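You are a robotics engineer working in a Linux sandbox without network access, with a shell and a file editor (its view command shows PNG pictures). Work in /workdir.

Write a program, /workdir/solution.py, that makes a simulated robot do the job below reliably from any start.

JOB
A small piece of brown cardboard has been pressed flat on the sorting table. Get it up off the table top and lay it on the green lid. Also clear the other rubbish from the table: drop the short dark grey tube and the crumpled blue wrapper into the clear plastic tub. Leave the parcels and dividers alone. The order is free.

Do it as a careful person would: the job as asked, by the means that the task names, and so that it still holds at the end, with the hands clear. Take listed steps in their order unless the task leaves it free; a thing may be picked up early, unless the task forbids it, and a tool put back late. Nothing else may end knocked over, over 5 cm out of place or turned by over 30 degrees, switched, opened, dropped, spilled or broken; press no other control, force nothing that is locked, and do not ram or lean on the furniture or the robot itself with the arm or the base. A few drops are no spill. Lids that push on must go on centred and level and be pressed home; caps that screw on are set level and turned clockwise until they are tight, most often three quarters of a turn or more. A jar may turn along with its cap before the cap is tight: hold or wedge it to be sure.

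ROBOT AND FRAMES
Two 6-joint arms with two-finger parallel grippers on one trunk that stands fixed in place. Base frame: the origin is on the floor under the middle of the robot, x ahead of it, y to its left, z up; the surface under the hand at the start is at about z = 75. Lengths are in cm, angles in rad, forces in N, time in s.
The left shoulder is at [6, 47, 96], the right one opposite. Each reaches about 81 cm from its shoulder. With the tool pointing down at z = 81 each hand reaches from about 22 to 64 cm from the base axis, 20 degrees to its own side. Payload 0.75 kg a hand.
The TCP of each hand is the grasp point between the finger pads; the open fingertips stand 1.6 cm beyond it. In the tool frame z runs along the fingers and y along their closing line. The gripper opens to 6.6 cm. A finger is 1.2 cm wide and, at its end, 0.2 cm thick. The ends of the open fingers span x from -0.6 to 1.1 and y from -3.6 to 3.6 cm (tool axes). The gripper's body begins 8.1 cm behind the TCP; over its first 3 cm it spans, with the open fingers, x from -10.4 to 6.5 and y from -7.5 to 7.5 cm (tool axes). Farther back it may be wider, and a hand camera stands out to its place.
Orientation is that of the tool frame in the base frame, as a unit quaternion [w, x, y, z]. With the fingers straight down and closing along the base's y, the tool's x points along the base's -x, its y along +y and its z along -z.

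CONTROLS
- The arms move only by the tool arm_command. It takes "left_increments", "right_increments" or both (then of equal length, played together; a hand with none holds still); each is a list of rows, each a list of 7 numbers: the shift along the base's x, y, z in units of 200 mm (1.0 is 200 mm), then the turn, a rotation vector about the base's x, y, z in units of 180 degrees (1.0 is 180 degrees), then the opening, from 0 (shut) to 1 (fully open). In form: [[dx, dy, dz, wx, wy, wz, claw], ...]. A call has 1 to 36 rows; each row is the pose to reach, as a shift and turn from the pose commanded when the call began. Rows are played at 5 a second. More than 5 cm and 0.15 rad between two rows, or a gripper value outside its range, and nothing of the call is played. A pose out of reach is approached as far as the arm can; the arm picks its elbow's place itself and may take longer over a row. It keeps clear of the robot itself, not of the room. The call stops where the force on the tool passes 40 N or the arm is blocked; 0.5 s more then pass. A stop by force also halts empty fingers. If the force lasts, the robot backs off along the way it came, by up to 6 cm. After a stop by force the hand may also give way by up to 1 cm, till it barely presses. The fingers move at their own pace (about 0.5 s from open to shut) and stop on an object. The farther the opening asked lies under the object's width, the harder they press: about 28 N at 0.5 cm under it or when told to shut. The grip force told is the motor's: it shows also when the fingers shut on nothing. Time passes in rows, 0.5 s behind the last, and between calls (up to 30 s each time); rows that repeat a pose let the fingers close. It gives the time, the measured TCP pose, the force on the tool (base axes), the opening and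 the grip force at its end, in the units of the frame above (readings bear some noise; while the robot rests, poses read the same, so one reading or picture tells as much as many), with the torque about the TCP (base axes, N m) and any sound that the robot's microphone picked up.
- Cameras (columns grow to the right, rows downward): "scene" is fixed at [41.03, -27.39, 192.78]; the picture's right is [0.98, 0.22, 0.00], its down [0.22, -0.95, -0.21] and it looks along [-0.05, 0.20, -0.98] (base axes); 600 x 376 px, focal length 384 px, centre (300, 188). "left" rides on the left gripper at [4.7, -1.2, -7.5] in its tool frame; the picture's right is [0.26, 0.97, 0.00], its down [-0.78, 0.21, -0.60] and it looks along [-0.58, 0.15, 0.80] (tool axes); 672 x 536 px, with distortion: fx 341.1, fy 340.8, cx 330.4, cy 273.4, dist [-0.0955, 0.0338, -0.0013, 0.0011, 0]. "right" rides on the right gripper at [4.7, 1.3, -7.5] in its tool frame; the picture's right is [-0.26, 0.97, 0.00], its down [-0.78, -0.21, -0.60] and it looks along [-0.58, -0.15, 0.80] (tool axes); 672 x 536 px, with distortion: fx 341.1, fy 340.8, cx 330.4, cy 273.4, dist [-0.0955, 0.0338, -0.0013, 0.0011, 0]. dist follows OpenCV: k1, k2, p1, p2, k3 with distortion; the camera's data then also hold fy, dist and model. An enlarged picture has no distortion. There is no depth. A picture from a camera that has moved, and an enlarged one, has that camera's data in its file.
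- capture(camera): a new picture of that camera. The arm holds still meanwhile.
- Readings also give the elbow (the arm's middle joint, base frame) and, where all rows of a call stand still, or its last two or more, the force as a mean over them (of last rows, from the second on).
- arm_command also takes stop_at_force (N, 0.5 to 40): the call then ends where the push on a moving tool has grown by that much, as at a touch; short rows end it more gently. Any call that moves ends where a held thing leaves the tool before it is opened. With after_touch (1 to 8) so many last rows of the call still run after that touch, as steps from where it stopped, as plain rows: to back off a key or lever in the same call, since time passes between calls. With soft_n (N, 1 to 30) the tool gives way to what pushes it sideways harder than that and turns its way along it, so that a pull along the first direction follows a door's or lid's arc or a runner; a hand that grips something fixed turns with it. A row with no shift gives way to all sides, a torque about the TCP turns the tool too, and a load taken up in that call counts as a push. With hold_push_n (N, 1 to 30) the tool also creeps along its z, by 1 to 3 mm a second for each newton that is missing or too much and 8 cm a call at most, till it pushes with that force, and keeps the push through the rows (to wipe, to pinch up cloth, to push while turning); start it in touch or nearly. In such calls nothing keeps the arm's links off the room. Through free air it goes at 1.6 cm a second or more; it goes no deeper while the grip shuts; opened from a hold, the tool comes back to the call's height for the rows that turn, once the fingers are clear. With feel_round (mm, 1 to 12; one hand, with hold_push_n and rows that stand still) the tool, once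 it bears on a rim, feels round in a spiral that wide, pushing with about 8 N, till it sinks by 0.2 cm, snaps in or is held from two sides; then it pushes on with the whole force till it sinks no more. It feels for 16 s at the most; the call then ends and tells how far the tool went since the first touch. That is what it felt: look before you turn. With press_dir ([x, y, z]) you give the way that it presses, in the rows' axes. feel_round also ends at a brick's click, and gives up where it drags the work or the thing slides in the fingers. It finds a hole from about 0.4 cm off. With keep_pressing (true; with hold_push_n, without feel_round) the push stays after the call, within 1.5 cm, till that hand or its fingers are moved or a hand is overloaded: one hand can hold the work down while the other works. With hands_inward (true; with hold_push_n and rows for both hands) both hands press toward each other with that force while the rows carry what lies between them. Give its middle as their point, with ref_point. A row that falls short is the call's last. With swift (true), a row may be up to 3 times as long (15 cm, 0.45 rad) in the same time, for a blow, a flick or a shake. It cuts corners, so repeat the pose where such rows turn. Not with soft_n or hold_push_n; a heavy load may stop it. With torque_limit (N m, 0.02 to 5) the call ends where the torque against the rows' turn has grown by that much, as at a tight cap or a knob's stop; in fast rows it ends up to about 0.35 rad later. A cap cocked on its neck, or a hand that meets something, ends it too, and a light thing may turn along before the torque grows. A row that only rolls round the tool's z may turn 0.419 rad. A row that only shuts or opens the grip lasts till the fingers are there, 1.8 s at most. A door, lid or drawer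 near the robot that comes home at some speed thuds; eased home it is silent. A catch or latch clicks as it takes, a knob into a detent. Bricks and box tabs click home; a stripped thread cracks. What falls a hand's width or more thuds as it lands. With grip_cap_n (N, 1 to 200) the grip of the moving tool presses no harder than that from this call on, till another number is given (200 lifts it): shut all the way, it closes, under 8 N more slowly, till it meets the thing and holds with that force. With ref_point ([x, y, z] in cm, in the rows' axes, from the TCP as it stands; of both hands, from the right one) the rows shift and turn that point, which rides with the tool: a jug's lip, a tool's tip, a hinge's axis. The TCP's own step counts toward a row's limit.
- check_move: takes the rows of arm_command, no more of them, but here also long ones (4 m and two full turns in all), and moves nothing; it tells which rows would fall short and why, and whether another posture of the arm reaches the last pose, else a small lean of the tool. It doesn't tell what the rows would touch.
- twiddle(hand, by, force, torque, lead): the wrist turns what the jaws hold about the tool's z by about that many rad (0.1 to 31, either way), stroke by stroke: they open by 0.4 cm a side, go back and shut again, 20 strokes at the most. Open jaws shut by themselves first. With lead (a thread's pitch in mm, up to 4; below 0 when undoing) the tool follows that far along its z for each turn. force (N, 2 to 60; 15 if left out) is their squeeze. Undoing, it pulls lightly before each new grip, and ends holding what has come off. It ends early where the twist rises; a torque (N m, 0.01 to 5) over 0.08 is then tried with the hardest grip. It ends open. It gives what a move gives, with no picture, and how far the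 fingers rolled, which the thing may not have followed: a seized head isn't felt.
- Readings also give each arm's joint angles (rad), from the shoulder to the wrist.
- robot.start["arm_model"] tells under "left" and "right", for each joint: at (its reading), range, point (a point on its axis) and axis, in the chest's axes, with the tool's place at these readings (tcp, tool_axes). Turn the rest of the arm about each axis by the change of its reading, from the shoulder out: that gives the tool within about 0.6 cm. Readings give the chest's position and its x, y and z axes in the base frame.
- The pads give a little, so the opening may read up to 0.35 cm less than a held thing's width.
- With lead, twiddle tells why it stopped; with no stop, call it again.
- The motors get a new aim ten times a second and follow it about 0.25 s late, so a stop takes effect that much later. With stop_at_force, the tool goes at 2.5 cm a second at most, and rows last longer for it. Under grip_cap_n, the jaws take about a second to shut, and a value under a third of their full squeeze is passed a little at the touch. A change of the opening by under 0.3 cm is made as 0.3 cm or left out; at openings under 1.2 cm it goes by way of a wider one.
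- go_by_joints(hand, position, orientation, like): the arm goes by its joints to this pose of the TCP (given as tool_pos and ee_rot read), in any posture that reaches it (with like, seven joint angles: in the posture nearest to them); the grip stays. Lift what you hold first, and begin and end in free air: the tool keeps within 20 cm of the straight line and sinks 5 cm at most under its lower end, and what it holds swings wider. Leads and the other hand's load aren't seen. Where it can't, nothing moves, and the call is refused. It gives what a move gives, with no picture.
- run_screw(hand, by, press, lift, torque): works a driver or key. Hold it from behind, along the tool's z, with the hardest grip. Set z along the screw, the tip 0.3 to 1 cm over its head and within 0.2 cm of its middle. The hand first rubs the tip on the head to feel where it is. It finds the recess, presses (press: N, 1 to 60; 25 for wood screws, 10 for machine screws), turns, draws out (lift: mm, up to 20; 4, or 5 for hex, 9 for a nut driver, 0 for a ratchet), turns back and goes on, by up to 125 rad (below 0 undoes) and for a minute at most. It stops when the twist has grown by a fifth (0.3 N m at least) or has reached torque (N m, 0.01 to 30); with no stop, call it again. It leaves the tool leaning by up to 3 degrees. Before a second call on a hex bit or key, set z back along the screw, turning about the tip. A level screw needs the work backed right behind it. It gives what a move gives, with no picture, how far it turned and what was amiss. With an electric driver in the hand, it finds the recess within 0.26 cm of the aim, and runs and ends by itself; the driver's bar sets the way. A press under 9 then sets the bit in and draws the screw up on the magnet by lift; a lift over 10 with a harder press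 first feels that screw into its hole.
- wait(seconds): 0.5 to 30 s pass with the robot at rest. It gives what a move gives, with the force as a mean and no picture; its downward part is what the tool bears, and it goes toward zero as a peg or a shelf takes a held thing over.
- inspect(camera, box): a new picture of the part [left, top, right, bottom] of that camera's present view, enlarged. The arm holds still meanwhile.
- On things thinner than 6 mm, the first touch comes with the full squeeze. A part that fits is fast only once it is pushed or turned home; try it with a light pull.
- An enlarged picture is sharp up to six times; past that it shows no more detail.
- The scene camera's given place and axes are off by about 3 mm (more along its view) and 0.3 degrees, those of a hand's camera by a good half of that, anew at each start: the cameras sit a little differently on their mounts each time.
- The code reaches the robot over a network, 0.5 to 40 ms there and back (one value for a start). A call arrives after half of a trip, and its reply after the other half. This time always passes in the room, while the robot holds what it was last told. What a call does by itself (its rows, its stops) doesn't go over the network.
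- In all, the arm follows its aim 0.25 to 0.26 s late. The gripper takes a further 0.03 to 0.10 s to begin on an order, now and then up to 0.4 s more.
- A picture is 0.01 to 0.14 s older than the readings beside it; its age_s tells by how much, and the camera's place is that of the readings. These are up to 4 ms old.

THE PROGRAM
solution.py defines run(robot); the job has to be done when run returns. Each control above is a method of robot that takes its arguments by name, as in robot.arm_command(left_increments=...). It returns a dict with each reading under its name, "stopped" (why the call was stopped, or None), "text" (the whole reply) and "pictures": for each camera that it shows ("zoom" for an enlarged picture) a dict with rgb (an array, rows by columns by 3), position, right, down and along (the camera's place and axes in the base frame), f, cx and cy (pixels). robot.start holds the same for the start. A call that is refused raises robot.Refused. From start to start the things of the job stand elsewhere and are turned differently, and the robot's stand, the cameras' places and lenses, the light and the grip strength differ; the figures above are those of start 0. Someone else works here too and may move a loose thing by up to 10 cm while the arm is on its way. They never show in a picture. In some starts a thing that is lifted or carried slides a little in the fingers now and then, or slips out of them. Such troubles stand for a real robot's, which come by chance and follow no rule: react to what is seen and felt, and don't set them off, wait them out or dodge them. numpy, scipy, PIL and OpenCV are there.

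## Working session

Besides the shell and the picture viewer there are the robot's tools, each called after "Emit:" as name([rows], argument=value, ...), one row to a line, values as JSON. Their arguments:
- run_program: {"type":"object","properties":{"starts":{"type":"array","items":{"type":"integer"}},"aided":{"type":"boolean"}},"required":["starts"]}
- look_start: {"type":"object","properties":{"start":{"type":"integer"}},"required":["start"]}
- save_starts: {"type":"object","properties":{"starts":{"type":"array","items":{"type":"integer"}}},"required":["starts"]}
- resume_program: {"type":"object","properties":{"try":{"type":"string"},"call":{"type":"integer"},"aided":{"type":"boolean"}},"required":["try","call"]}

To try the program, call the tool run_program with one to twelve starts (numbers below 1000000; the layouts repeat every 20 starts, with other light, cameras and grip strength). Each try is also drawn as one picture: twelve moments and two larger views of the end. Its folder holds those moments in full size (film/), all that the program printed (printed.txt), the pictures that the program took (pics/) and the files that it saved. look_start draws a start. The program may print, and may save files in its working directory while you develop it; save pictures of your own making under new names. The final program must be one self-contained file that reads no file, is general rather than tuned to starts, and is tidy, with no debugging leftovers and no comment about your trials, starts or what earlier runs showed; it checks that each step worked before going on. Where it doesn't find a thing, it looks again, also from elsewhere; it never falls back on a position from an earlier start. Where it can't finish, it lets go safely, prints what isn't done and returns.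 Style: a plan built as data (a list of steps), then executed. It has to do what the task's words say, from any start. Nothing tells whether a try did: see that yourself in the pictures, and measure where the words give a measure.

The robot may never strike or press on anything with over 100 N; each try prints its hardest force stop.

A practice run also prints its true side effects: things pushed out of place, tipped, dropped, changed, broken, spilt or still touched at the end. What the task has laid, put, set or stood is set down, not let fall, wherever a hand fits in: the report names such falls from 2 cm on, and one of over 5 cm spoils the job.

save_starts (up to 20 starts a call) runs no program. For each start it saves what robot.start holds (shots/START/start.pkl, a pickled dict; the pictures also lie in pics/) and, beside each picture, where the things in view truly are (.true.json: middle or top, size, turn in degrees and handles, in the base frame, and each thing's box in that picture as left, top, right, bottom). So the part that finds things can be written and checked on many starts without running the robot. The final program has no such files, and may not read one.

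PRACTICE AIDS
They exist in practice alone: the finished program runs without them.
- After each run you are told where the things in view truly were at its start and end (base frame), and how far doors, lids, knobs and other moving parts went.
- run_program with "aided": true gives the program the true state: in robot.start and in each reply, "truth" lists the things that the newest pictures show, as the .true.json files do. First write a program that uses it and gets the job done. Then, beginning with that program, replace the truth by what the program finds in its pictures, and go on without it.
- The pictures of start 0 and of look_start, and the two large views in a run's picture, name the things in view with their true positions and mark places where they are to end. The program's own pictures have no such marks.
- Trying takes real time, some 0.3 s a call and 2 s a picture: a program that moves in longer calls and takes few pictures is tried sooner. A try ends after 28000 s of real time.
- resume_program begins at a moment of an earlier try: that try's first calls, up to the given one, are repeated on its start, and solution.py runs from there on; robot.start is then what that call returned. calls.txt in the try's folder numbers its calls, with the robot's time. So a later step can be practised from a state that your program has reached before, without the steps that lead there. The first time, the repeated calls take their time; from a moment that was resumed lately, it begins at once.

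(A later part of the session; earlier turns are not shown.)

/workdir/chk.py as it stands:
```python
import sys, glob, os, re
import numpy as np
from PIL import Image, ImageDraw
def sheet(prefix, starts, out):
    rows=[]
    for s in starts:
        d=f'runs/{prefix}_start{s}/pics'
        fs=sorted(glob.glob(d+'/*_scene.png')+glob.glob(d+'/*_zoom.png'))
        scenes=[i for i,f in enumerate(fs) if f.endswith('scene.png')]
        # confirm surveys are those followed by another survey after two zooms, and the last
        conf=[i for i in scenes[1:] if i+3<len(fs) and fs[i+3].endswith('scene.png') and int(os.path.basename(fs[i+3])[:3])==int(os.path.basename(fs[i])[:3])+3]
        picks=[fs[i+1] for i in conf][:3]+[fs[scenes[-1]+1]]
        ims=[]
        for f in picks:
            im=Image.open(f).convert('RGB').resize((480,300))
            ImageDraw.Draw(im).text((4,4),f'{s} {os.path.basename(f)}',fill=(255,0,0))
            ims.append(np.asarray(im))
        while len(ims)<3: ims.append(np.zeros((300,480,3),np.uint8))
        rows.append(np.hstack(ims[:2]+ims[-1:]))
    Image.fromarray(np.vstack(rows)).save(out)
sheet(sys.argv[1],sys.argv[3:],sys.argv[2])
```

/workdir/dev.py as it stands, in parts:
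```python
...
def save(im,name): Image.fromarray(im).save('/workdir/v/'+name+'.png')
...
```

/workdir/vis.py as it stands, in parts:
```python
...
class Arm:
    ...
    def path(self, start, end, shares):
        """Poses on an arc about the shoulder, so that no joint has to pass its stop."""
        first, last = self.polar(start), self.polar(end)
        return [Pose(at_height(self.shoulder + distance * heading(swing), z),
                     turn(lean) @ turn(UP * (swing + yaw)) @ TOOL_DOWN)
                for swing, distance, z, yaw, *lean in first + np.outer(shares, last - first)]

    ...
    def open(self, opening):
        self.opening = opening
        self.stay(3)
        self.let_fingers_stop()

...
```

View /tmp/chk6.png

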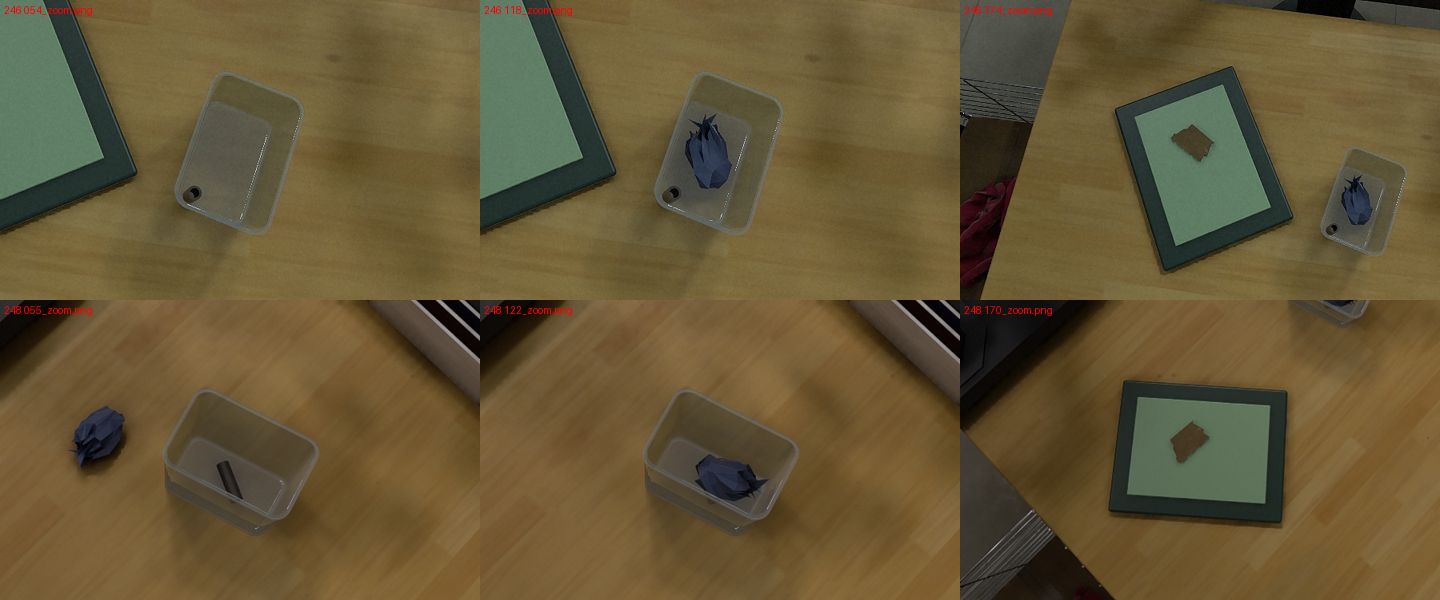

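```bash
cd /workdir && python3 chk.py 030 /tmp/chk6.png 251 255 259 && cat > ov.py <<'EOF'
import sys,glob,os,numpy as np
from PIL import Image, ImageDraw
tiles=[]
for arg in sys.argv[1:]:
    d,i=arg.split(':'); i=int(i)
    fs=sorted(glob.glob(f'runs/{d}/pics/*_scene.png')); a,b=fs[i],fs[i+1]
    A,B=(np.asarray(Image.open(f).convert('L'),float) for f in(a,b))
    im=Image.fromarray(np.uint8(np.clip(np.dstack([A,B,B])*1.7,0,255))).resize((480,300))
    ImageDraw.Draw(im).text((4,4),f'{d} {os.path.basename(a)[:3]}(cyan=was) {os.path.basename(b)[:3]}(red=is)',fill=(255,255,0))
    tiles.append(np.asarray(im))
while len(tiles)%3: tiles.append(tiles[0]*0)
Image.fromarray(np.vstack([np.hstack(tiles[i:i+3]) for i in range(0,len(tiles),3)])).save('/tmp/ov.png')
EOF
python3 ov.py 029_start240:-3 029_start241:-3 029_start245:1 030_start254:-3 030_start256:1 030_start251:-3 030_start255:-3; for s in 251 254 255; do echo == $s; ls runs/030_start$s/pics | grep png | tail -24 | tr '\n' ' '; echo; done
```

```text
== 251
127_scene.png 128_zoom.png 129_zoom.png 130_scene.png 131_zoom.png 132_zoom.png 136_right.png 138_right.png 140_right.png 142_right.png 151_right.png 167_scene.png 168_zoom.png 169_zoom.png 172_right.png 175_right.png 177_right.png 180_right.png 190_right.png 194_zoom.png 197_zoom.png 213_scene.png 214_zoom.png 215_zoom.png 
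== 254
104_zoom.png 108_zoom.png 114_scene.png 115_zoom.png 116_zoom.png 117_scene.png 118_zoom.png 119_zoom.png 123_right.png 125_right.png 127_right.png 133_scene.png 134_zoom.png 135_zoom.png 139_right.png 141_right.png 143_right.png 147_right.png 157_right.png 162_zoom.png 164_zoom.png 182_scene.png 183_zoom.png 184_zoom.png 
== 255
118_scene.png 119_zoom.png 120_zoom.png 121_scene.png 122_zoom.png 123_zoom.png 127_right.png 129_right.png 131_right.png 133_right.png 143_right.png 155_scene.png 156_zoom.png 157_zoom.png 160_right.png 163_right.png 165_right.png 167_right.png 177_right.png 181_zoom.png 184_zoom.png 198_scene.png 199_zoom.png 200_zoom.png 
```

View /tmp/chk6.png

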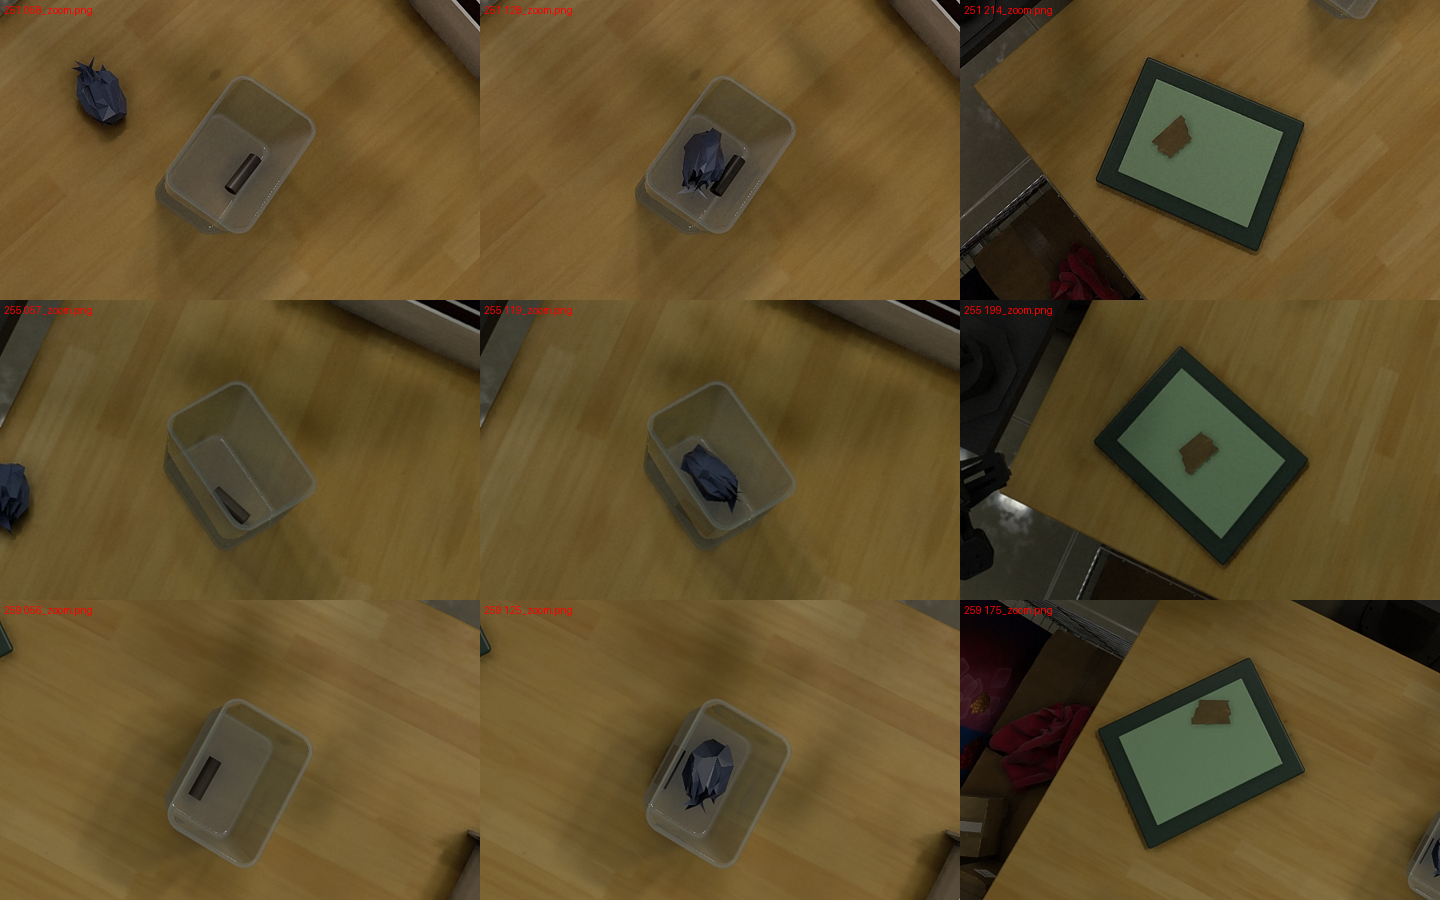

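View /tmp/ov.png

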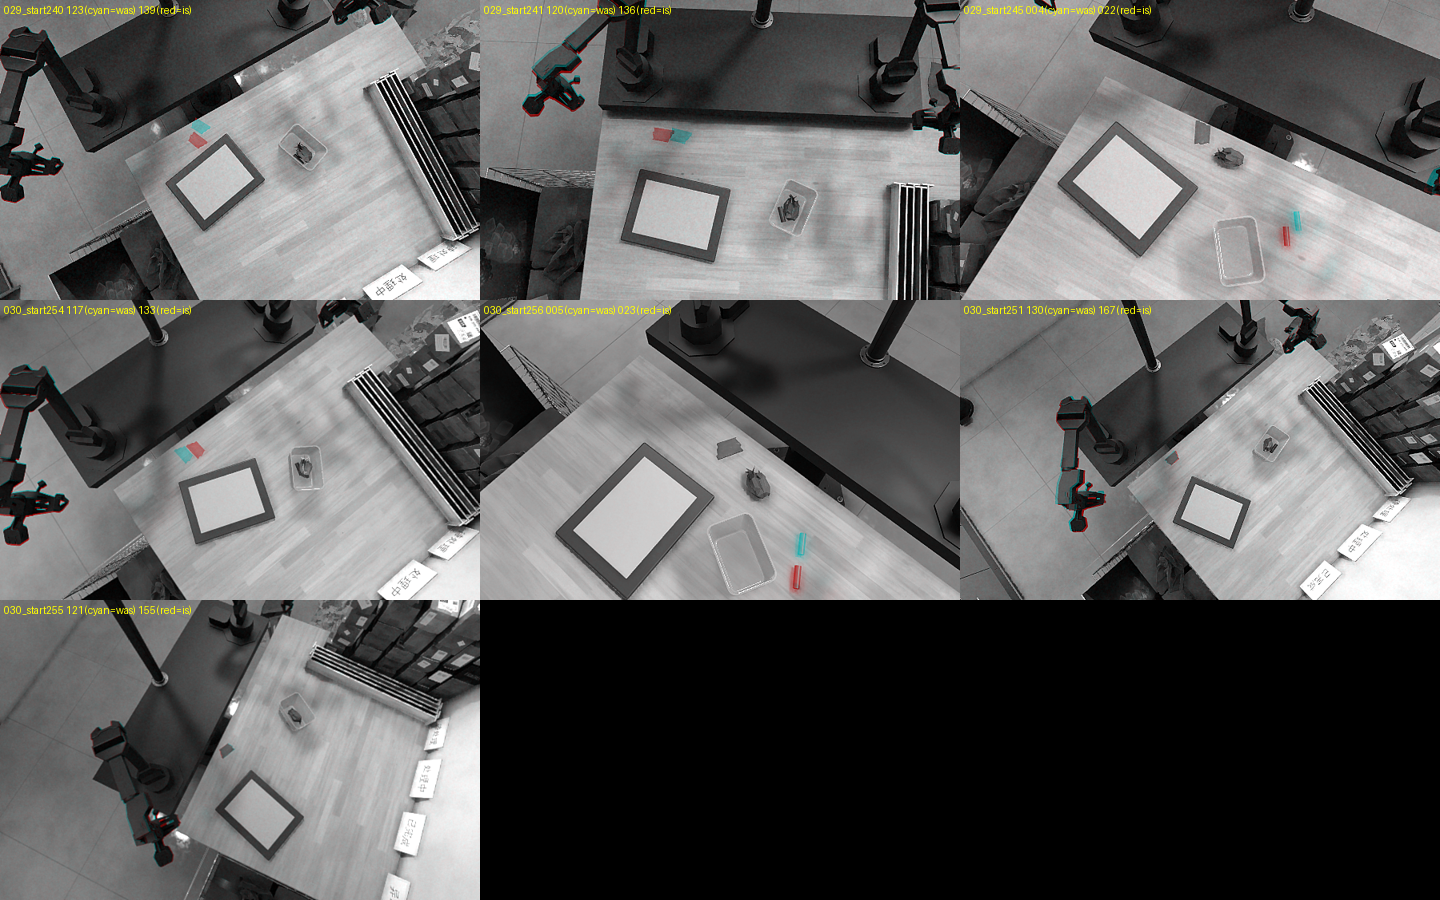

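```bash
cd /workdir && cmp solution.py runs/030_start259/solution.py && cmp solution.py runs/029_start240/solution.py && echo same; grep -nE "truth|open\(.*['\"]|pickle|json|import os|STAGE|trace" solution.py; grep -n "^import\|^from" solution.py
```

```text
same
6:from collections import namedtuple
7:from itertools import product
9:import cv2
10:import numpy as np
11:from scipy.optimize import minimize
12:from scipy.spatial import ConvexHull
13:from scipy.spatial.transform import Rotation
```

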